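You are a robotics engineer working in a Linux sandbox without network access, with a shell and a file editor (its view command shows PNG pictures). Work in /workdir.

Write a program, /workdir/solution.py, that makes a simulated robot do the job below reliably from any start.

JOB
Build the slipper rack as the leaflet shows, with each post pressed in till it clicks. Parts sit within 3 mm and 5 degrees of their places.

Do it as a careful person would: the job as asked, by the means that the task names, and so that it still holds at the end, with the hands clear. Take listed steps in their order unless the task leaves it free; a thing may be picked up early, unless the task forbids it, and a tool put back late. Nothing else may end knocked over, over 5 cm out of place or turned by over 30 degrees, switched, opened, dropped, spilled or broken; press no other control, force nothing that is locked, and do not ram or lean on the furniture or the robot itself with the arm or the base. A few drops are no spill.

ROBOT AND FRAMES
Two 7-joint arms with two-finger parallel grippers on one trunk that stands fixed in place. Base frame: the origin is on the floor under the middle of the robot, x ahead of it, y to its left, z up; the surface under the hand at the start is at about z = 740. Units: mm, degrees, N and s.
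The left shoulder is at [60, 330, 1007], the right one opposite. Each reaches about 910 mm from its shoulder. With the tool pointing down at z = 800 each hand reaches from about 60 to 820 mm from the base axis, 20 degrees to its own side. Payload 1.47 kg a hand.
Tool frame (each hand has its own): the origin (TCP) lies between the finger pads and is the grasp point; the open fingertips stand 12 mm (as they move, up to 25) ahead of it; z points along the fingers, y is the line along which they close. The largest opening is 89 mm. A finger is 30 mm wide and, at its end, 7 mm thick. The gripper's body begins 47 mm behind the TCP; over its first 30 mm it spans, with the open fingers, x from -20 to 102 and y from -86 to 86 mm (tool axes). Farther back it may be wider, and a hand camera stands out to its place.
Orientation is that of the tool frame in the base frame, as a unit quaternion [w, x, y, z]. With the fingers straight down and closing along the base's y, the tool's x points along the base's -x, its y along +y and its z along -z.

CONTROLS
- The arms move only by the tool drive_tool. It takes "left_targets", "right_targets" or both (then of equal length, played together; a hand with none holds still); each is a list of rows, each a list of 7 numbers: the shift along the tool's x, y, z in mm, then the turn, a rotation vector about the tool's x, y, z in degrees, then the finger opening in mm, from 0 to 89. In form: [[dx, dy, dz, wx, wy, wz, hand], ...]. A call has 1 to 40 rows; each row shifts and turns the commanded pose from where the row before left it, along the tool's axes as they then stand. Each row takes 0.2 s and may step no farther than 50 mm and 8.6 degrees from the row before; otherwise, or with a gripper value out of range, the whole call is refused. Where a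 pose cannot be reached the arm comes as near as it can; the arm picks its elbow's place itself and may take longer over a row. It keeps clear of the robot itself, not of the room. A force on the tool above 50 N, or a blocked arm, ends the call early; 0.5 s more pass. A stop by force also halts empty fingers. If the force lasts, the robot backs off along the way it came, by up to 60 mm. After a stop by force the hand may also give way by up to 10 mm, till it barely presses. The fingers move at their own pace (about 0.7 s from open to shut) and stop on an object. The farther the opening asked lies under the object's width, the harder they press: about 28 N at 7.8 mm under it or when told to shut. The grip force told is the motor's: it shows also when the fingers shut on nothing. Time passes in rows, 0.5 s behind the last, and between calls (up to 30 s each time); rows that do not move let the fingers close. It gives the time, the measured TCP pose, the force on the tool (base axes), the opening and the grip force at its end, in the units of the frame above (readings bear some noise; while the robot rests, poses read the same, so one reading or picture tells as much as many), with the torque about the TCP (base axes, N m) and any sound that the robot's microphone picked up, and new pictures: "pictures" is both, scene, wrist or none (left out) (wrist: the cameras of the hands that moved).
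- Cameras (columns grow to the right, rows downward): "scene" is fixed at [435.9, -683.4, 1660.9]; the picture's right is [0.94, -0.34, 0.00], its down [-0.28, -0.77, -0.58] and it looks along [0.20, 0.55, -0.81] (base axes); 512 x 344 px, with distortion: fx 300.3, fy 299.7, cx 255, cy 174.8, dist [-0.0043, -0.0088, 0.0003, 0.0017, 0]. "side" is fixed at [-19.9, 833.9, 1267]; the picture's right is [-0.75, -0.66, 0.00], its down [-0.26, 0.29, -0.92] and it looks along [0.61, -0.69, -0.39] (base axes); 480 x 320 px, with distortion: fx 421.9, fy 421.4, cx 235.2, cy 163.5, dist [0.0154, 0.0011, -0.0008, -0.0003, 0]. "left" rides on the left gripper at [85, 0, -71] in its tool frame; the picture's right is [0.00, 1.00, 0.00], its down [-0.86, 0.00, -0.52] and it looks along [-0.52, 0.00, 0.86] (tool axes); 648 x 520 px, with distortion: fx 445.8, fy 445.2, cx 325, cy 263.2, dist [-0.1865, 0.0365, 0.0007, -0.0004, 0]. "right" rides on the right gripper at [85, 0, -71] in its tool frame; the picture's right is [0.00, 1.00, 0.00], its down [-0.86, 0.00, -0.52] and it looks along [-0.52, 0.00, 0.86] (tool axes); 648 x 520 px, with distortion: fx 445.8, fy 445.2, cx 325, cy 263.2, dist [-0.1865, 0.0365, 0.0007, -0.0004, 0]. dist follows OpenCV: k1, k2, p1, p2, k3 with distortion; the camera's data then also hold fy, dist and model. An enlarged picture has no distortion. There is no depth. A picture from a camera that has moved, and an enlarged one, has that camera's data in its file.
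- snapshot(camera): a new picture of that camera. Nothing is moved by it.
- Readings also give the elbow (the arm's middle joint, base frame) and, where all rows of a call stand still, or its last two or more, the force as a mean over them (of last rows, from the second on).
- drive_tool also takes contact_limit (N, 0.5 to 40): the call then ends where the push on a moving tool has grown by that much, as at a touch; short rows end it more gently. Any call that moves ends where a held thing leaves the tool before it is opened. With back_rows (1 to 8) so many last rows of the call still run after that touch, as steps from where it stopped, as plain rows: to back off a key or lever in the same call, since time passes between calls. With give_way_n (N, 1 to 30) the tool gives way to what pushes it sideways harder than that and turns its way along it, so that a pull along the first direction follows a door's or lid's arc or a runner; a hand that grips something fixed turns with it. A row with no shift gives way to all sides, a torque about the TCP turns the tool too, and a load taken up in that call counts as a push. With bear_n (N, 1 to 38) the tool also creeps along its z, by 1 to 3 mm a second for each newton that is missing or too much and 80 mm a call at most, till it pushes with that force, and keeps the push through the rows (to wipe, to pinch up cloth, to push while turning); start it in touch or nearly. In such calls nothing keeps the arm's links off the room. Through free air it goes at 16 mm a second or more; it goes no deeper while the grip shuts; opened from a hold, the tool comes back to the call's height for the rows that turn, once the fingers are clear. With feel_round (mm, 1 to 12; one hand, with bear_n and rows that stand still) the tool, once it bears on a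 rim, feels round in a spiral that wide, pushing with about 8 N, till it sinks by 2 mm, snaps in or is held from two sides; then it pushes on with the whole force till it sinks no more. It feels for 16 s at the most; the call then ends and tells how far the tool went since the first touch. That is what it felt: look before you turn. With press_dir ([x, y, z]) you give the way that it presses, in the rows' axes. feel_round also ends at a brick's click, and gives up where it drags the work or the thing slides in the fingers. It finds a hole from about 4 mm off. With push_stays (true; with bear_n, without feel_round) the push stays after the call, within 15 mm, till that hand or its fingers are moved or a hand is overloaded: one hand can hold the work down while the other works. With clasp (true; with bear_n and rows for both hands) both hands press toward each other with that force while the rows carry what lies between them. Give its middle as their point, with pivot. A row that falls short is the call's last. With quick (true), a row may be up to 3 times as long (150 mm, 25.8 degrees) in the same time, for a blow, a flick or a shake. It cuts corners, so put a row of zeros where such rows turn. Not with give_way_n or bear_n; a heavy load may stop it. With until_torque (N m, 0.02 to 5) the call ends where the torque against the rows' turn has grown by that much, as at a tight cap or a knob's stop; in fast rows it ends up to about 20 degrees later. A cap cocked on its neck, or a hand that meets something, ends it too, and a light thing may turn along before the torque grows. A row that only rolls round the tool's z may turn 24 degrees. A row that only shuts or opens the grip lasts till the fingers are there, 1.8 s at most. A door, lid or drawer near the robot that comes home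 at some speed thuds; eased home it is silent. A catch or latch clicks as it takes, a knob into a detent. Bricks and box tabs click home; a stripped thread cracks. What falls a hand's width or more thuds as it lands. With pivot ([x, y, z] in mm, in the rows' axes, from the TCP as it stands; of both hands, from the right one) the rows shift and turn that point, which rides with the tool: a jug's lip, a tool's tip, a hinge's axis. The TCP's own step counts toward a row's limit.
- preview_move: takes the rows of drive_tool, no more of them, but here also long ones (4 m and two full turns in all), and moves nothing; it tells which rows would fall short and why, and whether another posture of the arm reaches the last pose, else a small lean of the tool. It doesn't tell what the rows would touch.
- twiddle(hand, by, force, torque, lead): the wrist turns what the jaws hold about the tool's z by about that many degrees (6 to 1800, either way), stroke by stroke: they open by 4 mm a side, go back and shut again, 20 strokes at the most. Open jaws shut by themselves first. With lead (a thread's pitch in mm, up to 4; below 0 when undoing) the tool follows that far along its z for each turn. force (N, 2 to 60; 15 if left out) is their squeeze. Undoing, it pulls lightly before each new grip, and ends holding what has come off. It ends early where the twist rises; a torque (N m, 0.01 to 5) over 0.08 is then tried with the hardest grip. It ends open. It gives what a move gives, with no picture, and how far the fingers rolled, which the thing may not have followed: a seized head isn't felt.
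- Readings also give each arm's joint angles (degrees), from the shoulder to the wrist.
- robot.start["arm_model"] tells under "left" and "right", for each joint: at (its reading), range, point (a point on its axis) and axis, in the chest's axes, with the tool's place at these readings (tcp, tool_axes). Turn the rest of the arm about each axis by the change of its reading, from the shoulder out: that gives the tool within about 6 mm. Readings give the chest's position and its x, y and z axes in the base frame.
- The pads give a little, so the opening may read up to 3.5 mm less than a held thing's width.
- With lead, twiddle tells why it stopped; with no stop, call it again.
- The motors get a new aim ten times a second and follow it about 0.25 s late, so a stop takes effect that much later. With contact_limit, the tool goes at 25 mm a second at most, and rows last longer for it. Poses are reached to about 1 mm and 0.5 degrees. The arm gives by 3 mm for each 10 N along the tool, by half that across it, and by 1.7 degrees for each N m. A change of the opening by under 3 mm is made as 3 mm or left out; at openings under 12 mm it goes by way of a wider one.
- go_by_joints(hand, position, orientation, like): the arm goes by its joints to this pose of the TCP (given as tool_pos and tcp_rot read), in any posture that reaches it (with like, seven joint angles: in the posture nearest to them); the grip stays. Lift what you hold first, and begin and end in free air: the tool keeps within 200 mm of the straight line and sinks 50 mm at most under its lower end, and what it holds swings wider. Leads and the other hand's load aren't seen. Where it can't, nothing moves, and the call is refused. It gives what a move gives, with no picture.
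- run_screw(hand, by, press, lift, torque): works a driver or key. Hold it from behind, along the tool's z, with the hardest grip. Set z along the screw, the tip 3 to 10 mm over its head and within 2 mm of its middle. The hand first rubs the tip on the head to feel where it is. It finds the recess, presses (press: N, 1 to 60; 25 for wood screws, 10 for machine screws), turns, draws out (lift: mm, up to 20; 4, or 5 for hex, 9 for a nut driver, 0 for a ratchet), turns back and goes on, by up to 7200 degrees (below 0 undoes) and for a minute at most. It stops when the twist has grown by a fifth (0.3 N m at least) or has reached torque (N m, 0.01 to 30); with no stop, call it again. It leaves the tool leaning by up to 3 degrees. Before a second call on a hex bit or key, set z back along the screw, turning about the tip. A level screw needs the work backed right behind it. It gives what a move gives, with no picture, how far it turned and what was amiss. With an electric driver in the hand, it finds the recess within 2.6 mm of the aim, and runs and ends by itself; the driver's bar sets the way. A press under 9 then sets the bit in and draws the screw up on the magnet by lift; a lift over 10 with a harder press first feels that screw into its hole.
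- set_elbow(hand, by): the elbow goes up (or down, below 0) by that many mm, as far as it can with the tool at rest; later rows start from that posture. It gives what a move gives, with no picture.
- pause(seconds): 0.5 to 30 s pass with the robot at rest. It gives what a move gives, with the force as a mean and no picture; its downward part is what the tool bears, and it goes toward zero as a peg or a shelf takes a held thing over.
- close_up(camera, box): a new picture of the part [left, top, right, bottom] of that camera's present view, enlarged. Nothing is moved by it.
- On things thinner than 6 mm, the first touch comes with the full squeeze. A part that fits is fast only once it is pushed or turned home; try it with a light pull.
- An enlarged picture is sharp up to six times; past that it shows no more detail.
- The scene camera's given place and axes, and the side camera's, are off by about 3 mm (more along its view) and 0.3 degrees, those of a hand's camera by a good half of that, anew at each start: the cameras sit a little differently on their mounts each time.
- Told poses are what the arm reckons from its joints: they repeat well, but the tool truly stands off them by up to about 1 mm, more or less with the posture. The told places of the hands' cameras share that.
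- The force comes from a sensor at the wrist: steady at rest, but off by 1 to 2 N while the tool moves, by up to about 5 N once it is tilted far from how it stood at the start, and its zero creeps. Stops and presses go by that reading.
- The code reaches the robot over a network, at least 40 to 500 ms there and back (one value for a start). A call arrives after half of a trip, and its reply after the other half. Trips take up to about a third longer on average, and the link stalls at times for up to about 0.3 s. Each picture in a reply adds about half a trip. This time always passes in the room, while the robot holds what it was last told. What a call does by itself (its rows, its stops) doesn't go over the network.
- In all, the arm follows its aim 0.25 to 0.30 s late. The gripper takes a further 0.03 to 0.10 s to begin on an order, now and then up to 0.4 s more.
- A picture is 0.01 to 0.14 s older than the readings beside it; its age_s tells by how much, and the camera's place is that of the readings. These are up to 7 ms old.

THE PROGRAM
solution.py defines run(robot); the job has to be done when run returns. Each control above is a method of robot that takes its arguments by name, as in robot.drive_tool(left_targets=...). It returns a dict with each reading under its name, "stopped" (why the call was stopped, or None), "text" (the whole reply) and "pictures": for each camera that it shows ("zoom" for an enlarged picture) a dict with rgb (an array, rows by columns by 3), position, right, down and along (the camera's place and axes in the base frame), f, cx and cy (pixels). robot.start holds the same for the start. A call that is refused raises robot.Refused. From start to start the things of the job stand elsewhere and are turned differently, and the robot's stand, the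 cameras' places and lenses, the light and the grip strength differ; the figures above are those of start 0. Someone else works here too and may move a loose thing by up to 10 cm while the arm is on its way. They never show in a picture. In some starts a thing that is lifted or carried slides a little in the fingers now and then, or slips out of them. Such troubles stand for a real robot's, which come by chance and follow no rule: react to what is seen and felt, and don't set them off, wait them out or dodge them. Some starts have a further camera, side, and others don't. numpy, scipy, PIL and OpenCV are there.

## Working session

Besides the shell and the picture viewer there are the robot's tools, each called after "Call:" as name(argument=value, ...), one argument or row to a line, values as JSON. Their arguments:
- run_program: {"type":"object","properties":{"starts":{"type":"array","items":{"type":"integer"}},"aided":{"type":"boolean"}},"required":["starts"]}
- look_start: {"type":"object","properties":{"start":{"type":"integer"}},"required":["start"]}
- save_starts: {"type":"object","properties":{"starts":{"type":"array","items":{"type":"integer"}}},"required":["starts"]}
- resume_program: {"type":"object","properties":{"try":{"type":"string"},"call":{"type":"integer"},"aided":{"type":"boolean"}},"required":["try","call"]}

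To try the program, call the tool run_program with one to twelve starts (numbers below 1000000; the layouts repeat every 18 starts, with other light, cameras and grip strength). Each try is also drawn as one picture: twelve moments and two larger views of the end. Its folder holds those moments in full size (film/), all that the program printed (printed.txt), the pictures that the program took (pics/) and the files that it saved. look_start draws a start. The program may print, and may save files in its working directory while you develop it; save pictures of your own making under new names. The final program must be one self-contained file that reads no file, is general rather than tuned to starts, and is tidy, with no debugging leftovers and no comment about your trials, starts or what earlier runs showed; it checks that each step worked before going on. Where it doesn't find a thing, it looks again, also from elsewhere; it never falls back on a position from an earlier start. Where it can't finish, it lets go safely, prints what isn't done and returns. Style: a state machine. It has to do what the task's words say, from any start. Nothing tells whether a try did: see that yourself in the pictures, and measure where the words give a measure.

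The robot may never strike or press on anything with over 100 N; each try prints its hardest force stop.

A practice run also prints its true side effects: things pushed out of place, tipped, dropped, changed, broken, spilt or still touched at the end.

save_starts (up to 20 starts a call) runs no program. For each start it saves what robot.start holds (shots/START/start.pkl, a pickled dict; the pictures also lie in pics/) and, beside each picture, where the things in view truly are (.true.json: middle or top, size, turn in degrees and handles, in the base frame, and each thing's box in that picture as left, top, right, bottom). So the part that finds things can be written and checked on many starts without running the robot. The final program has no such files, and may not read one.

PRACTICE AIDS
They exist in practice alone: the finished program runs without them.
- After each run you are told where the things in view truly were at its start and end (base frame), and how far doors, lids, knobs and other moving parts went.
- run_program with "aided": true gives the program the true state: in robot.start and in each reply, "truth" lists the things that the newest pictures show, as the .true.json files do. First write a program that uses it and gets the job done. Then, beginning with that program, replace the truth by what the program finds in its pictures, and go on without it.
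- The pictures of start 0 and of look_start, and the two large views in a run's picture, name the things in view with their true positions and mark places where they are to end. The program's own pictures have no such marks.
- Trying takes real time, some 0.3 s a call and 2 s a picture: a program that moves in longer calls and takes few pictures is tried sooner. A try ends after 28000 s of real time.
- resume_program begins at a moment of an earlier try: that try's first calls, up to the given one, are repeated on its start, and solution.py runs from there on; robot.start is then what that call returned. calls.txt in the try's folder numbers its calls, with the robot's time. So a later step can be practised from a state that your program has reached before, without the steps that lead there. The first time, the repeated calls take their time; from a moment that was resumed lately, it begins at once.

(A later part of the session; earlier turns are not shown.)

Call:
run_program(
  starts=[100,101,102,103,104,105,106,107,108,109,110,111],
)

```text
start 100: the program ran to its end; ended at 1247 s after 503 calls; force stops 0; side effects: none; picture: runs/035_start100/film.png
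truly, at the start (base frame, mm): rack base middle [665.0, 82.0, 753.0], turned 111.0 degrees; teal side piece middle [441.0, 380.0, 761.0], turned 1.0 degrees; teal side piece middle [547.0, 534.0, 761.0], turned 168.0 degrees; shelf rod middle [625.0, -146.0, 762.0], turned 90.0 degrees; shelf rod middle [625.0, -184.0, 762.0], turned 90.0 degrees; shelf rod middle [625.0, -226.0, 762.0], turned 90.0 degrees; pink side piece middle [868.0, 544.0, 754.0], turned -93.0 degrees; pink side piece middle [635.0, 499.0, 754.0], turned -163.0 degrees; shelf rod middle [625.0, -266.0, 762.0], turned 90.0 degrees; shelf rod middle [625.0, -304.0, 762.0], turned 90.0 degrees; shelf rod middle [625.0, -344.0, 762.0], turned 90.0 degrees; rack post middle [720.0, 470.0, 799.0], turned -90.0 degrees; rack post middle [720.0, 420.0, 799.0], turned -90.0 degrees; rack post middle [720.0, 370.0, 799.0], turned -90.0 degrees; rack post middle [720.0, 320.0, 799.0], turned -90.0 degrees; rack post middle [770.0, 470.0, 799.0], turned -90.0 degrees
truly, at the end (base frame, mm): rack base middle [516.0, 106.0, 753.0], turned 90.0 degrees; teal side piece middle [516.0, -44.0, 862.0], turned 90.0 degrees; teal side piece middle [515.0, 256.0, 862.0], turned -90.0 degrees; shelf rod middle [557.0, 107.0, 865.0], turned -180.0 degrees; shelf rod middle [515.0, 107.0, 865.0], turned -180.0 degrees; shelf rod middle [474.0, 107.0, 865.0], turned -180.0 degrees; pink side piece middle [515.0, 256.0, 972.0], turned -90.0 degrees; pink side piece middle [516.0, -44.0, 972.0], turned 90.0 degrees; shelf rod middle [558.0, 106.0, 982.0], turned -180.0 degrees; shelf rod middle [516.0, 107.0, 982.0], turned -180.0 degrees; shelf rod middle [473.0, 107.0, 982.0], turned -180.0 degrees; rack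 post middle [591.0, -43.0, 805.0], turned -170.0 degrees; rack post middle [590.0, 257.0, 805.0], turned -160.0 degrees; rack post middle [441.0, -44.0, 922.0], turned -131.0 degrees; rack post middle [441.0, -44.0, 805.0], turned -89.0 degrees; rack post middle [440.0, 256.0, 805.0], turned -150.0 degrees
The rack is built.

start 101: the program ran to its end; ended at 1167 s after 488 calls; force stops 0; side effects: none; picture: runs/035_start101/film.png
truly, at the start (base frame, mm): rack base middle [553.0, 60.0, 753.0], turned -88.0 degrees; teal side piece middle [429.0, 342.0, 761.0], turned -7.0 degrees; teal side piece middle [485.0, 345.0, 761.0], turned 0.0 degrees; shelf rod middle [575.0, -196.0, 762.0], turned 90.0 degrees; shelf rod middle [575.0, -234.0, 762.0], turned 90.0 degrees; shelf rod middle [575.0, -276.0, 762.0], turned 90.0 degrees; pink side piece middle [538.0, 349.0, 754.0], turned -2.0 degrees; pink side piece middle [603.0, 343.0, 754.0], turned -1.0 degrees; shelf rod middle [575.0, -316.0, 762.0], turned 90.0 degrees; shelf rod middle [575.0, -354.0, 762.0], turned 90.0 degrees; shelf rod middle [575.0, -394.0, 762.0], turned 90.0 degrees; rack post middle [670.0, 420.0, 799.0], turned -90.0 degrees; rack post middle [670.0, 370.0, 799.0], turned -90.0 degrees; rack post middle [670.0, 320.0, 799.0], turned -90.0 degrees; rack post middle [670.0, 270.0, 799.0], turned -90.0 degrees; rack post middle [720.0, 420.0, 799.0], turned -90.0 degrees
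truly, at the end (base frame, mm): rack base middle [469.0, 34.0, 753.0], turned -90.0 degrees; teal side piece middle [469.0, -116.0, 862.0], turned 90.0 degrees; teal side piece middle [469.0, 185.0, 862.0], turned -90.0 degrees; shelf rod middle [511.0, 34.0, 865.0], turned -180.0 degrees; shelf rod middle [470.0, 33.0, 865.0], turned 180.0 degrees; shelf rod middle [427.0, 33.0, 865.0], turned 180.0 degrees; pink side piece middle [470.0, -116.0, 972.0], turned 90.0 degrees; pink side piece middle [470.0, 185.0, 972.0], turned -90.0 degrees; shelf rod middle [512.0, 34.0, 982.0], turned 180.0 degrees; shelf rod middle [470.0, 33.0, 982.0], turned 180.0 degrees; shelf rod middle [428.0, 33.0, 982.0], turned -180.0 degrees; rack post middle [544.0, 185.0, 805.0], turned -110.0 degrees; rack post middle [394.0, -116.0, 805.0], turned -178.0 degrees; rack post middle [544.0, -115.0, 805.0], turned -90.0 degrees; rack post middle [394.0, 184.0, 805.0], turned -99.0 degrees; rack post middle [394.0, 185.0, 922.0], turned -130.0 degrees
The rack is built.

start 102: the program ran to its end; ended at 1346 s after 530 calls; force stops 0; side effects: none; picture: runs/035_start102/film.png
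truly, at the start (base frame, mm): rack base middle [637.0, 158.0, 753.0], turned 81.0 degrees; teal side piece middle [432.0, 196.0, 761.0], turned -42.0 degrees; teal side piece middle [606.0, 542.0, 761.0], turned -7.0 degrees; shelf rod middle [575.0, -96.0, 762.0], turned 90.0 degrees; shelf rod middle [575.0, -134.0, 762.0], turned 90.0 degrees; shelf rod middle [575.0, -176.0, 762.0], turned 90.0 degrees; pink side piece middle [475.0, 535.0, 754.0], turned -93.0 degrees; pink side piece middle [845.0, 421.0, 754.0], turned 26.0 degrees; shelf rod middle [575.0, -216.0, 762.0], turned 90.0 degrees; shelf rod middle [575.0, -254.0, 762.0], turned 90.0 degrees; shelf rod middle [575.0, -294.0, 762.0], turned 90.0 degrees; rack post middle [670.0, 520.0, 799.0], turned -90.0 degrees; rack post middle [670.0, 470.0, 799.0], turned -90.0 degrees; rack post middle [670.0, 420.0, 799.0], turned -90.0 degrees; rack post middle [670.0, 370.0, 799.0], turned -90.0 degrees; rack post middle [720.0, 520.0, 799.0], turned -90.0 degrees
truly, at the end (base frame, mm): rack base middle [467.0, 162.0, 753.0], turned 90.0 degrees; teal side piece middle [467.0, 312.0, 862.0], turned -90.0 degrees; teal side piece middle [467.0, 12.0, 862.0], turned 90.0 degrees; shelf rod middle [509.0, 163.0, 865.0], turned -180.0 degrees; shelf rod middle [467.0, 163.0, 865.0], turned -180.0 degrees; shelf rod middle [425.0, 162.0, 865.0], turned -180.0 degrees; pink side piece middle [467.0, 12.0, 972.0], turned 90.0 degrees; pink side piece middle [466.0, 312.0, 972.0], turned -90.0 degrees; shelf rod middle [509.0, 162.0, 982.0], turned -180.0 degrees; shelf rod middle [466.0, 161.0, 982.0], turned -180.0 degrees; shelf rod middle [424.0, 161.0, 982.0], turned -180.0 degrees; rack post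 middle [543.0, 12.0, 805.0], turned -170.0 degrees; rack post middle [393.0, 12.0, 805.0], turned -170.0 degrees; rack post middle [542.0, 312.0, 922.0], turned -109.0 degrees; rack post middle [542.0, 12.0, 922.0], turned -169.0 degrees; rack post middle [542.0, 312.0, 805.0], turned -131.0 degrees
Trouble: the base slipped out of the fingers.
The rack is built.

start 103: the program ran to its end; ended at 1453 s after 640 calls; force stops 0; side effects: none; picture: runs/035_start103/film.png
truly, at the start (base frame, mm): rack base middle [582.0, 11.0, 753.0], turned -85.0 degrees; teal side piece middle [436.0, 159.0, 761.0], turned 8.0 degrees; teal side piece middle [746.0, 523.0, 761.0], turned 105.0 degrees; shelf rod middle [575.0, -196.0, 762.0], turned 90.0 degrees; shelf rod middle [575.0, -234.0, 762.0], turned 90.0 degrees; shelf rod middle [575.0, -276.0, 762.0], turned 90.0 degrees; pink side piece middle [463.0, 394.0, 754.0], turned 152.0 degrees; pink side piece middle [566.0, 309.0, 754.0], turned -12.0 degrees; shelf rod middle [575.0, -316.0, 762.0], turned 90.0 degrees; shelf rod middle [575.0, -354.0, 762.0], turned 90.0 degrees; shelf rod middle [575.0, -394.0, 762.0], turned 90.0 degrees; rack post middle [670.0, 420.0, 799.0], turned -90.0 degrees; rack post middle [670.0, 370.0, 799.0], turned -90.0 degrees; rack post middle [670.0, 320.0, 799.0], turned -90.0 degrees; rack post middle [670.0, 270.0, 799.0], turned -90.0 degrees; rack post middle [720.0, 420.0, 799.0], turned -90.0 degrees
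truly, at the end (base frame, mm): rack base middle [469.0, 81.0, 753.0], turned -90.0 degrees; teal side piece middle [468.0, 232.0, 862.0], turned -90.0 degrees; teal side piece middle [469.0, -69.0, 862.0], turned 90.0 degrees; shelf rod middle [511.0, 82.0, 865.0], turned -180.0 degrees; shelf rod middle [468.0, 81.0, 865.0], turned -180.0 degrees; shelf rod middle [427.0, 81.0, 865.0], turned -180.0 degrees; pink side piece middle [469.0, -69.0, 972.0], turned 90.0 degrees; pink side piece middle [468.0, 232.0, 972.0], turned -90.0 degrees; shelf rod middle [511.0, 80.0, 982.0], turned -180.0 degrees; shelf rod middle [469.0, 81.0, 982.0], turned -180.0 degrees; shelf rod middle [426.0, 81.0, 982.0], turned -180.0 degrees; rack post middle [544.0, -68.0, 805.0], turned -169.0 degrees; rack post middle [543.0, 232.0, 805.0], turned -150.0 degrees; rack post middle [394.0, -69.0, 922.0], turned 107.0 degrees; rack post middle [544.0, -69.0, 922.0], turned -90.0 degrees; rack post middle [394.0, -69.0, 805.0], turned 177.0 degrees
Trouble: the teal slipped out of the fingers.
Trouble: the fingers did not get hold of the pink.
Trouble: the post slipped out of the fingers.
Trouble: the rod slipped out of the fingers.
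The rack is built.

start 104: the program ran to its end; ended at 1039 s after 472 calls; force stops 0; side effects: slipper top rod on the floor; picture: runs/035_start104/film.png
truly, at the start (base frame, mm): rack base middle [621.0, 110.0, 753.0], turned -151.0 degrees; teal side piece middle [470.0, 433.0, 761.0], turned -178.0 degrees; teal side piece middle [536.0, 483.0, 761.0], turned 2.0 degrees; shelf rod middle [625.0, -96.0, 762.0], turned 90.0 degrees; shelf rod middle [625.0, -134.0, 762.0], turned 90.0 degrees; shelf rod middle [625.0, -176.0, 762.0], turned 90.0 degrees; pink side piece middle [590.0, 445.0, 754.0], turned 0.0 degrees; pink side piece middle [641.0, 538.0, 754.0], turned 180.0 degrees; shelf rod middle [625.0, -216.0, 762.0], turned 90.0 degrees; shelf rod middle [625.0, -254.0, 762.0], turned 90.0 degrees; shelf rod middle [625.0, -294.0, 762.0], turned 90.0 degrees; rack post middle [720.0, 520.0, 799.0], turned -90.0 degrees; rack post middle [720.0, 470.0, 799.0], turned -90.0 degrees; rack post middle [720.0, 420.0, 799.0], turned -90.0 degrees; rack post middle [720.0, 370.0, 799.0], turned -90.0 degrees; rack post middle [770.0, 520.0, 799.0], turned -90.0 degrees
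truly, at the end (base frame, mm): rack base middle [516.0, 139.0, 753.0], turned 90.0 degrees; teal side piece middle [517.0, -11.0, 862.0], turned 90.0 degrees; teal side piece middle [516.0, 289.0, 862.0], turned -90.0 degrees; shelf rod middle [558.0, 140.0, 865.0], turned -180.0 degrees; shelf rod middle [516.0, 140.0, 865.0], turned -180.0 degrees; shelf rod middle [474.0, 138.0, 865.0], turned -180.0 degrees; pink side piece middle [517.0, -11.0, 972.0], turned 90.0 degrees; pink side piece middle [516.0, 289.0, 972.0], turned -90.0 degrees; shelf rod middle [334.0, -713.0, 7.0], turned -53.0 degrees; shelf rod middle [625.0, -254.0, 762.0], turned 90.0 degrees; shelf rod middle [625.0, -294.0, 762.0], turned 90.0 degrees; rack post middle [441.0, -11.0, 805.0], turned -146.0 degrees; rack post middle [591.0, -11.0, 805.0], turned -170.0 degrees; rack post middle [591.0, 289.0, 805.0], turned -129.0 degrees; rack post middle [441.0, 289.0, 805.0], turned -102.0 degrees; rack post middle [441.0, 289.0, 922.0], turned -109.0 degrees
Trouble: the robot refused a move (it found no way there; nothing moved).
Trouble: the robot refused a move (it found no way there; nothing moved).
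Trouble: the robot refused a move (it found no way there; nothing moved).
Trouble: the robot refused a move (it found no way there; nothing moved).
Trouble: the robot refused a move (it found no way there; nothing moved).
Trouble: the robot refused a move (it found no way there; nothing moved).
Trouble: the robot refused a move (it found no way there; nothing moved).
Trouble: the robot refused a move (it found no way there; nothing moved).
Trouble: the robot refused a move (it found no way there; nothing moved).
Trouble: the robot refused a move (it found no way there; nothing moved).
Trouble: the robot refused a move (it found no way there; nothing moved).
Trouble: the robot refused a move (it found no way there; nothing moved).
Trouble: the robot refused a move (it found no way there; nothing moved).
Trouble: the robot refused a move (it found no way there; nothing moved).
Trouble: the robot refused a move (it found no way there; nothing moved).
Trouble: the robot refused a move (it found no way there; nothing moved).
Trouble: the robot refused a move (it found no way there; nothing moved).
Not done: 3 x rod not in place.

start 105: the program ran to its end; ended at 1146 s after 524 calls; force stops 0; side effects: none; picture: runs/035_start105/film.png
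truly, at the start (base frame, mm): rack base middle [644.0, 40.0, 753.0], turned 38.0 degrees; teal side piece middle [469.0, 379.0, 761.0], turned 170.0 degrees; teal side piece middle [540.0, 328.0, 761.0], turned -1.0 degrees; shelf rod middle [625.0, -196.0, 762.0], turned 90.0 degrees; shelf rod middle [625.0, -234.0, 762.0], turned 90.0 degrees; shelf rod middle [625.0, -276.0, 762.0], turned 90.0 degrees; pink side piece middle [616.0, 356.0, 754.0], turned -14.0 degrees; pink side piece middle [837.0, 528.0, 754.0], turned 99.0 degrees; shelf rod middle [625.0, -316.0, 762.0], turned 90.0 degrees; shelf rod middle [625.0, -354.0, 762.0], turned 90.0 degrees; shelf rod middle [625.0, -394.0, 762.0], turned 90.0 degrees; rack post middle [720.0, 420.0, 799.0], turned -90.0 degrees; rack post middle [720.0, 370.0, 799.0], turned -90.0 degrees; rack post middle [720.0, 320.0, 799.0], turned -90.0 degrees; rack post middle [720.0, 270.0, 799.0], turned -90.0 degrees; rack post middle [770.0, 420.0, 799.0], turned -90.0 degrees
truly, at the end (base frame, mm): rack base middle [516.0, 51.0, 753.0], turned -90.0 degrees; teal side piece middle [515.0, 201.0, 862.0], turned -90.0 degrees; teal side piece middle [516.0, -100.0, 862.0], turned 90.0 degrees; shelf rod middle [557.0, 50.0, 865.0], turned -180.0 degrees; shelf rod middle [515.0, 51.0, 865.0], turned -180.0 degrees; shelf rod middle [474.0, 49.0, 865.0], turned -180.0 degrees; pink side piece middle [516.0, -100.0, 972.0], turned 90.0 degrees; pink side piece middle [515.0, 200.0, 972.0], turned -90.0 degrees; shelf rod middle [557.0, 50.0, 982.0], turned -180.0 degrees; shelf rod middle [515.0, 49.0, 982.0], turned -180.0 degrees; shelf rod middle [473.0, 49.0, 982.0], turned -180.0 degrees; rack post middle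 [440.0, 200.0, 805.0], turned -110.0 degrees; rack post middle [441.0, -100.0, 805.0], turned 170.0 degrees; rack post middle [591.0, -99.0, 805.0], turned -170.0 degrees; rack post middle [590.0, 201.0, 805.0], turned -90.0 degrees; rack post middle [440.0, 200.0, 922.0], turned -109.0 degrees
Trouble: the fingers did not get hold of the pink.
The rack is built.

start 106: the program ran to its end; ended at 1306 s after 581 calls; force stops 0; side effects: none; picture: runs/035_start106/film.png
truly, at the start (base frame, mm): rack base middle [644.0, 21.0, 753.0], turned 168.0 degrees; teal side piece middle [462.0, 285.0, 761.0], turned 179.0 degrees; teal side piece middle [514.0, 338.0, 761.0], turned 2.0 degrees; shelf rod middle [625.0, -246.0, 762.0], turned 90.0 degrees; shelf rod middle [625.0, -284.0, 762.0], turned 90.0 degrees; shelf rod middle [625.0, -326.0, 762.0], turned 90.0 degrees; pink side piece middle [603.0, 286.0, 754.0], turned 1.0 degrees; pink side piece middle [660.0, 293.0, 754.0], turned -177.0 degrees; shelf rod middle [625.0, -366.0, 762.0], turned 90.0 degrees; shelf rod middle [625.0, -404.0, 762.0], turned 90.0 degrees; shelf rod middle [625.0, -444.0, 762.0], turned 90.0 degrees; rack post middle [720.0, 370.0, 799.0], turned -90.0 degrees; rack post middle [720.0, 320.0, 799.0], turned -90.0 degrees; rack post middle [720.0, 270.0, 799.0], turned -90.0 degrees; rack post middle [720.0, 220.0, 799.0], turned -90.0 degrees; rack post middle [770.0, 370.0, 799.0], turned -90.0 degrees
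truly, at the end (base frame, mm): rack base middle [516.0, 10.0, 753.0], turned 90.0 degrees; teal side piece middle [516.0, 160.0, 862.0], turned -89.0 degrees; teal side piece middle [517.0, -141.0, 862.0], turned 90.0 degrees; shelf rod middle [558.0, 9.0, 865.0], turned -180.0 degrees; shelf rod middle [516.0, 9.0, 865.0], turned -180.0 degrees; shelf rod middle [474.0, 9.0, 865.0], turned -180.0 degrees; pink side piece middle [516.0, -141.0, 972.0], turned 90.0 degrees; pink side piece middle [515.0, 160.0, 972.0], turned -89.0 degrees; shelf rod middle [558.0, 11.0, 982.0], turned -180.0 degrees; shelf rod middle [516.0, 10.0, 982.0], turned -180.0 degrees; shelf rod middle [474.0, 8.0, 982.0], turned -180.0 degrees; rack post middle [590.0, 160.0, 805.0], turned -110.0 degrees; rack post middle [442.0, -141.0, 805.0], turned 171.0 degrees; rack post middle [440.0, 159.0, 805.0], turned -109.0 degrees; rack post middle [592.0, -140.0, 805.0], turned -90.0 degrees; rack post middle [441.0, 159.0, 922.0], turned -109.0 degrees
Trouble: the fingers did not get hold of the teal.
Trouble: the teal does not stand upright.
Trouble: the pink slipped out of the fingers.
The rack is built.

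start 107: the program ran to its end; ended at 1096 s after 483 calls; force stops 0; side effects: none; picture: runs/035_start107/film.png
truly, at the start (base frame, mm): rack base middle [573.0, 40.0, 753.0], turned 25.0 degrees; teal side piece middle [405.0, 302.0, 761.0], turned 12.0 degrees; teal side piece middle [482.0, 384.0, 761.0], turned 5.0 degrees; shelf rod middle [575.0, -196.0, 762.0], turned 90.0 degrees; shelf rod middle [575.0, -234.0, 762.0], turned 90.0 degrees; shelf rod middle [575.0, -276.0, 762.0], turned 90.0 degrees; pink side piece middle [543.0, 356.0, 754.0], turned 5.0 degrees; pink side piece middle [615.0, 302.0, 754.0], turned -3.0 degrees; shelf rod middle [575.0, -316.0, 762.0], turned 90.0 degrees; shelf rod middle [575.0, -354.0, 762.0], turned 90.0 degrees; shelf rod middle [575.0, -394.0, 762.0], turned 90.0 degrees; rack post middle [670.0, 420.0, 799.0], turned -90.0 degrees; rack post middle [670.0, 370.0, 799.0], turned -90.0 degrees; rack post middle [670.0, 320.0, 799.0], turned -90.0 degrees; rack post middle [670.0, 270.0, 799.0], turned -90.0 degrees; rack post middle [720.0, 420.0, 799.0], turned -90.0 degrees
truly, at the end (base frame, mm): rack base middle [517.0, 45.0, 753.0], turned -108.0 degrees; teal side piece middle [472.0, -98.0, 862.0], turned 72.0 degrees; teal side piece middle [563.0, 187.0, 862.0], turned -108.0 degrees; shelf rod middle [557.0, 32.0, 865.0], turned 162.0 degrees; shelf rod middle [517.0, 44.0, 865.0], turned 162.0 degrees; shelf rod middle [477.0, 57.0, 865.0], turned 162.0 degrees; pink side piece middle [563.0, 187.0, 972.0], turned -108.0 degrees; pink side piece middle [471.0, -98.0, 972.0], turned 72.0 degrees; shelf rod middle [558.0, 33.0, 982.0], turned 162.0 degrees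; shelf rod middle [517.0, 44.0, 982.0], turned 162.0 degrees; shelf rod middle [477.0, 57.0, 982.0], turned 162.0 degrees; rack post middle [634.0, 165.0, 805.0], turned -106.0 degrees; rack post middle [400.0, -75.0, 805.0], turned 172.0 degrees; rack post middle [491.0, 210.0, 805.0], turned -107.0 degrees; rack post middle [543.0, -121.0, 805.0], turned -88.0 degrees; rack post middle [492.0, 210.0, 922.0], turned -108.0 degrees
The rack is built.

start 108: the program ran to its end; ended at 1165 s after 535 calls; force stops 0; side effects: none; picture: runs/035_start108/film.png
truly, at the start (base frame, mm): rack base middle [619.0, -156.0, 753.0], turned 173.0 degrees; teal side piece middle [472.0, 203.0, 761.0], turned 179.0 degrees; teal side piece middle [574.0, 218.0, 761.0], turned 0.0 degrees; shelf rod middle [625.0, -296.0, 762.0], turned 90.0 degrees; shelf rod middle [625.0, -334.0, 762.0], turned 90.0 degrees; shelf rod middle [625.0, -376.0, 762.0], turned 90.0 degrees; pink side piece middle [599.0, 417.0, 754.0], turned -111.0 degrees; pink side piece middle [639.0, 144.0, 754.0], turned -167.0 degrees; shelf rod middle [625.0, -416.0, 762.0], turned 90.0 degrees; shelf rod middle [625.0, -454.0, 762.0], turned 90.0 degrees; shelf rod middle [625.0, -494.0, 762.0], turned 90.0 degrees; rack post middle [720.0, 320.0, 799.0], turned -90.0 degrees; rack post middle [720.0, 270.0, 799.0], turned -90.0 degrees; rack post middle [720.0, 220.0, 799.0], turned -90.0 degrees; rack post middle [720.0, 170.0, 799.0], turned -90.0 degrees; rack post middle [770.0, 320.0, 799.0], turned -90.0 degrees
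truly, at the end (base frame, mm): rack base middle [525.0, 75.0, 753.0], turned 90.0 degrees; teal side piece middle [525.0, -75.0, 862.0], turned 90.0 degrees; teal side piece middle [525.0, 225.0, 862.0], turned -90.0 degrees; shelf rod middle [567.0, 75.0, 865.0], turned -180.0 degrees; shelf rod middle [525.0, 75.0, 865.0], turned -180.0 degrees; shelf rod middle [483.0, 76.0, 865.0], turned -180.0 degrees; pink side piece middle [525.0, -75.0, 972.0], turned 90.0 degrees; pink side piece middle [524.0, 225.0, 972.0], turned -90.0 degrees; shelf rod middle [567.0, 75.0, 982.0], turned -180.0 degrees; shelf rod middle [524.0, 75.0, 982.0], turned -180.0 degrees; shelf rod middle [482.0, 75.0, 982.0], turned -180.0 degrees; rack post middle [450.0, -75.0, 805.0], turned -90.0 degrees; rack post middle [450.0, -75.0, 922.0], turned -130.0 degrees; rack post middle [599.0, 225.0, 805.0], turned -50.0 degrees; rack post middle [600.0, -75.0, 805.0], turned -90.0 degrees; rack post middle [449.0, 225.0, 805.0], turned -70.0 degrees
The rack is built.

start 109: the program ran to its end; ended at 1340 s after 522 calls; force stops 0; side effects: none; picture: runs/035_start109/film.png
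truly, at the start (base frame, mm): rack base middle [600.0, 58.0, 753.0], turned -96.0 degrees; teal side piece middle [405.0, 366.0, 761.0], turned -7.0 degrees; teal side piece middle [438.0, 96.0, 761.0], turned 164.0 degrees; shelf rod middle [575.0, -196.0, 762.0], turned 90.0 degrees; shelf rod middle [575.0, -234.0, 762.0], turned 90.0 degrees; shelf rod middle [575.0, -276.0, 762.0], turned 90.0 degrees; pink side piece middle [548.0, 333.0, 754.0], turned 40.0 degrees; pink side piece middle [774.0, 475.0, 754.0], turned -98.0 degrees; shelf rod middle [575.0, -316.0, 762.0], turned 90.0 degrees; shelf rod middle [575.0, -354.0, 762.0], turned 90.0 degrees; shelf rod middle [575.0, -394.0, 762.0], turned 90.0 degrees; rack post middle [670.0, 420.0, 799.0], turned -90.0 degrees; rack post middle [670.0, 370.0, 799.0], turned -90.0 degrees; rack post middle [670.0, 320.0, 799.0], turned -90.0 degrees; rack post middle [670.0, 270.0, 799.0], turned -90.0 degrees; rack post middle [720.0, 420.0, 799.0], turned -90.0 degrees
truly, at the end (base frame, mm): rack base middle [467.0, 57.0, 753.0], turned -89.0 degrees; teal side piece middle [469.0, -93.0, 862.0], turned 91.0 degrees; teal side piece middle [466.0, 207.0, 862.0], turned -89.0 degrees; shelf rod middle [510.0, 57.0, 865.0], turned -179.0 degrees; shelf rod middle [468.0, 56.0, 865.0], turned -179.0 degrees; shelf rod middle [425.0, 56.0, 865.0], turned -179.0 degrees; pink side piece middle [470.0, -93.0, 972.0], turned 91.0 degrees; pink side piece middle [465.0, 207.0, 972.0], turned -89.0 degrees; shelf rod middle [510.0, 58.0, 982.0], turned -179.0 degrees; shelf rod middle [467.0, 56.0, 982.0], turned -179.0 degrees; shelf rod middle [425.0, 56.0, 982.0], turned -179.0 degrees; rack post middle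 [544.0, -92.0, 805.0], turned -168.0 degrees; rack post middle [540.0, 208.0, 805.0], turned -150.0 degrees; rack post middle [541.0, 208.0, 922.0], turned -110.0 degrees; rack post middle [544.0, -92.0, 922.0], turned -89.0 degrees; rack post middle [394.0, -94.0, 805.0], turned 171.0 degrees
Trouble: the fingers did not get hold of the pink.
The rack is built.

start 110: the program ran to its end; ended at 1071 s after 476 calls; force stops 1, the hardest at 50 N; side effects: none; picture: runs/035_start110/film.png
truly, at the start (base frame, mm): rack base middle [635.0, 128.0, 753.0], turned -107.0 degrees; teal side piece middle [606.0, 621.0, 761.0], turned 67.0 degrees; teal side piece middle [507.0, 433.0, 761.0], turned -12.0 degrees; shelf rod middle [575.0, -96.0, 762.0], turned 90.0 degrees; shelf rod middle [575.0, -134.0, 762.0], turned 90.0 degrees; shelf rod middle [575.0, -176.0, 762.0], turned 90.0 degrees; pink side piece middle [418.0, 476.0, 754.0], turned 15.0 degrees; pink side piece middle [613.0, 425.0, 754.0], turned 167.0 degrees; shelf rod middle [575.0, -216.0, 762.0], turned 90.0 degrees; shelf rod middle [575.0, -254.0, 762.0], turned 90.0 degrees; shelf rod middle [575.0, -294.0, 762.0], turned 90.0 degrees; rack post middle [670.0, 520.0, 799.0], turned -90.0 degrees; rack post middle [670.0, 470.0, 799.0], turned -90.0 degrees; rack post middle [670.0, 420.0, 799.0], turned -90.0 degrees; rack post middle [670.0, 370.0, 799.0], turned -90.0 degrees; rack post middle [720.0, 520.0, 799.0], turned -90.0 degrees
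truly, at the end (base frame, mm): rack base middle [468.0, 146.0, 753.0], turned -90.0 degrees; teal side piece middle [468.0, 296.0, 862.0], turned -90.0 degrees; teal side piece middle [468.0, -4.0, 862.0], turned 90.0 degrees; shelf rod middle [510.0, 145.0, 865.0], turned 180.0 degrees; shelf rod middle [468.0, 145.0, 865.0], turned 180.0 degrees; shelf rod middle [426.0, 145.0, 865.0], turned 180.0 degrees; pink side piece middle [469.0, 296.0, 972.0], turned -90.0 degrees; pink side piece middle [468.0, -4.0, 972.0], turned 90.0 degrees; shelf rod middle [511.0, 145.0, 982.0], turned 180.0 degrees; shelf rod middle [469.0, 145.0, 982.0], turned 180.0 degrees; shelf rod middle [427.0, 145.0, 982.0], turned 180.0 degrees; rack post middle [543.0, -4.0, 805.0], turned -171.0 degrees; rack post middle [543.0, 296.0, 805.0], turned -130.0 degrees; rack post middle [393.0, 296.0, 805.0], turned -149.0 degrees; rack post middle [543.0, -4.0, 922.0], turned -130.0 degrees; rack post middle [393.0, -4.0, 805.0], turned 170.0 degrees
The rack is built.

start 111: the program ran to its end; ended at 1246 s after 529 calls; force stops 0; side effects: none; picture: runs/035_start111/film.png
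truly, at the start (base frame, mm): rack base middle [603.0, 104.0, 753.0], turned -163.0 degrees; teal side piece middle [618.0, 294.0, 761.0], turned 85.0 degrees; teal side piece middle [527.0, 491.0, 761.0], turned -170.0 degrees; shelf rod middle [625.0, -96.0, 762.0], turned 90.0 degrees; shelf rod middle [625.0, -134.0, 762.0], turned 90.0 degrees; shelf rod middle [625.0, -176.0, 762.0], turned 90.0 degrees; pink side piece middle [592.0, 465.0, 754.0], turned 4.0 degrees; pink side piece middle [655.0, 522.0, 754.0], turned 173.0 degrees; shelf rod middle [625.0, -216.0, 762.0], turned 90.0 degrees; shelf rod middle [625.0, -254.0, 762.0], turned 90.0 degrees; shelf rod middle [625.0, -294.0, 762.0], turned 90.0 degrees; rack post middle [720.0, 520.0, 799.0], turned -90.0 degrees; rack post middle [720.0, 470.0, 799.0], turned -90.0 degrees; rack post middle [720.0, 420.0, 799.0], turned -90.0 degrees; rack post middle [720.0, 370.0, 799.0], turned -90.0 degrees; rack post middle [770.0, 520.0, 799.0], turned -90.0 degrees
truly, at the end (base frame, mm): rack base middle [516.0, 157.0, 753.0], turned 90.0 degrees; teal side piece middle [516.0, 307.0, 862.0], turned -90.0 degrees; teal side piece middle [516.0, 7.0, 862.0], turned 90.0 degrees; shelf rod middle [558.0, 156.0, 865.0], turned -180.0 degrees; shelf rod middle [516.0, 156.0, 865.0], turned -180.0 degrees; shelf rod middle [474.0, 156.0, 865.0], turned -180.0 degrees; pink side piece middle [516.0, 7.0, 972.0], turned 90.0 degrees; pink side piece middle [516.0, 307.0, 972.0], turned -90.0 degrees; shelf rod middle [558.0, 156.0, 982.0], turned 180.0 degrees; shelf rod middle [516.0, 156.0, 982.0], turned 180.0 degrees; shelf rod middle [474.0, 157.0, 982.0], turned 180.0 degrees; rack post middle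 [441.0, 7.0, 805.0], turned -150.0 degrees; rack post middle [591.0, 7.0, 805.0], turned -169.0 degrees; rack post middle [440.0, 307.0, 805.0], turned -110.0 degrees; rack post middle [590.0, 307.0, 805.0], turned -130.0 degrees; rack post middle [441.0, 307.0, 922.0], turned -110.0 degrees
Trouble: the fingers did not get hold of the teal.
The rack is built.
```

```bash
cd /workdir; ls; ls runs | tail -30; wc -l src/*.py
```

```text
build.py
dev
mont.py
pics
resume.py
runs
shots
solution.py
src
src_020
src_025
src_033
src_034
start0
summ.py
v
027_start46
028_start1
028_start12
028_start2
028_start4
028_start6
028_start7
029_start6
030_start1
031_start2
032_start7
033_start7
034_start12
034_start15
034_start3
034_start5
034_start8
034_start9
035_start100
035_start101
035_start102
035_start103
035_start104
035_start105
035_start106
035_start107
035_start108
035_start109
035_start110
035_start111
  225 src/a_geometry.py
  135 src/b_parts.py
  295 src/c_vision.py
  236 src/d_finding.py
  250 src/e_arm.py
  226 src/f_planning.py
  609 src/g_builder.py
 1976 total
```

```bash
cd /workdir; grep -v '#' runs/035_start104/log.txt | tail -80; cat runs/035_start104/printed.txt | tail -30
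```

```text
> align t 923.1 call 408
   fit v[66] pink pink [ 0.7 -0.5 -1.3 -0.1  0.   0.1  0.1] share 0.80 n 130 [ 519.5  244.  1022. ] h0.3 l0.3
   fit v[66] base black+teal+pink+cap [ 1.3  0.4  0.   0.   0.   0.1 -0.1] share 0.75 n 295 [517.3 290.2 958. ] h90.4 l0.0
> insert t 929.8 call 410
> press t 940.9 call 415
> choose t 951.2 call 421
> find_rack t 951.2 call 421
   fit v[67] base black+teal+pink+cap [-1.7  2.4  0.   0.   0.  -0.2  0. ] share 0.92 n 334 [515.9 138.5 740. ] h90.2 l0.0
> locate t 961.1 call 424 rod [ 625.5 -215.3  762. ] -> [  0.  -42.  241.5]
   fit v[68] rod steel [ 0.  -0.2  0.   0.   0.   0.  -0.4] share 0.78 n 40 [ 625.5 -215.5  762. ] h0.0 l0.0
> grasp t 968.8 call 426
> align t 978.3 call 430
> recover t 983.5 call 431 the robot refused a move (it found no way there; nothing moved)
> withdraw t 983.5 call 431
> put_back t 983.5 call 431
> set_down t 983.5 call 431
> recover t 985.4 call 432 the robot refused a move (it found no way there; nothing moved)
> withdraw t 985.4 call 432
> put_back t 985.4 call 432
> set_down t 985.4 call 432
> recover t 987.1 call 433 the robot refused a move (it found no way there; nothing moved)
> withdraw t 987.1 call 433
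> put_back t 987.1 call 433
> set_down t 987.1 call 433
> recover t 989.0 call 434 the robot refused a move (it found no way there; nothing moved)
> withdraw t 989.0 call 434
> put_back t 989.0 call 434
> set_down t 989.0 call 434
> recover t 992.0 call 436 the robot refused a move (it found no way there; nothing moved)
> withdraw t 992.0 call 436
> put_back t 992.0 call 436
> set_down t 992.0 call 436
> recover t 993.8 call 437 the robot refused a move (it found no way there; nothing moved)
> withdraw t 993.8 call 437
> put_back t 993.8 call 437
> set_down t 993.8 call 437
> recover t 995.6 call 438 the robot refused a move (it found no way there; nothing moved)
> withdraw t 995.6 call 438
> put_back t 995.6 call 438
> set_down t 995.6 call 438
> recover t 997.4 call 439 the robot refused a move (it found no way there; nothing moved)
> withdraw t 997.4 call 439
> put_back t 997.4 call 439
> set_down t 997.4 call 439
> recover t 999.2 call 440 the robot refused a move (it found no way there; nothing moved)
> withdraw t 999.2 call 440
> put_back t 999.2 call 440
> set_down t 999.2 call 440
> recover t 1001.0 call 441 the robot refused a move (it found no way there; nothing moved)
> withdraw t 1001.0 call 441
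> put_back t 1001.0 call 441
> set_down t 1001.0 call 441
> recover t 1003.1 call 442 the robot refused a move (it found no way there; nothing moved)
> withdraw t 1003.1 call 442
> put_back t 1003.1 call 442
> set_down t 1003.1 call 442
> recover t 1004.9 call 443 the robot refused a move (it found no way there; nothing moved)
> withdraw t 1004.9 call 443
> put_back t 1004.9 call 443
> set_down t 1004.9 call 443
> recover t 1006.8 call 444 the robot refused a move (it found no way there; nothing moved)
> withdraw t 1006.8 call 444
> put_back t 1006.8 call 444
> set_down t 1006.8 call 444
> recover t 1008.6 call 445 the robot refused a move (it found no way there; nothing moved)
> withdraw t 1008.6 call 445
> put_back t 1008.6 call 445
> set_down t 1008.6 call 445
> recover t 1010.4 call 446 the robot refused a move (it found no way there; nothing moved)
> withdraw t 1010.4 call 446
> put_back t 1010.4 call 446
> set_down t 1010.4 call 446
> recover t 1012.2 call 447 the robot refused a move (it found no way there; nothing moved)
> withdraw t 1012.2 call 447
> put_back t 1012.2 call 447
> set_down t 1012.2 call 447
> recover t 1014.0 call 448 the robot refused a move (it found no way there; nothing moved)
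> give_up t 1014.0 call 448
> finish t 1031.9 call 452
> report t 1039.2 call 455
Trouble: the robot refused a move (it found no way there; nothing moved).
Trouble: the robot refused a move (it found no way there; nothing moved).
Trouble: the robot refused a move (it found no way there; nothing moved).
Trouble: the robot refused a move (it found no way there; nothing moved).
Trouble: the robot refused a move (it found no way there; nothing moved).
Trouble: the robot refused a move (it found no way there; nothing moved).
Trouble: the robot refused a move (it found no way there; nothing moved).
Trouble: the robot refused a move (it found no way there; nothing moved).
Trouble: the robot refused a move (it found no way there; nothing moved).
Trouble: the robot refused a move (it found no way there; nothing moved).
Trouble: the robot refused a move (it found no way there; nothing moved).
Trouble: the robot refused a move (it found no way there; nothing moved).
Trouble: the robot refused a move (it found no way there; nothing moved).
Trouble: the robot refused a move (it found no way there; nothing moved).
Trouble: the robot refused a move (it found no way there; nothing moved).
Trouble: the robot refused a move (it found no way there; nothing moved).
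Trouble: the robot refused a move (it found no way there; nothing moved).
Not done: 3 x rod not in place.
```

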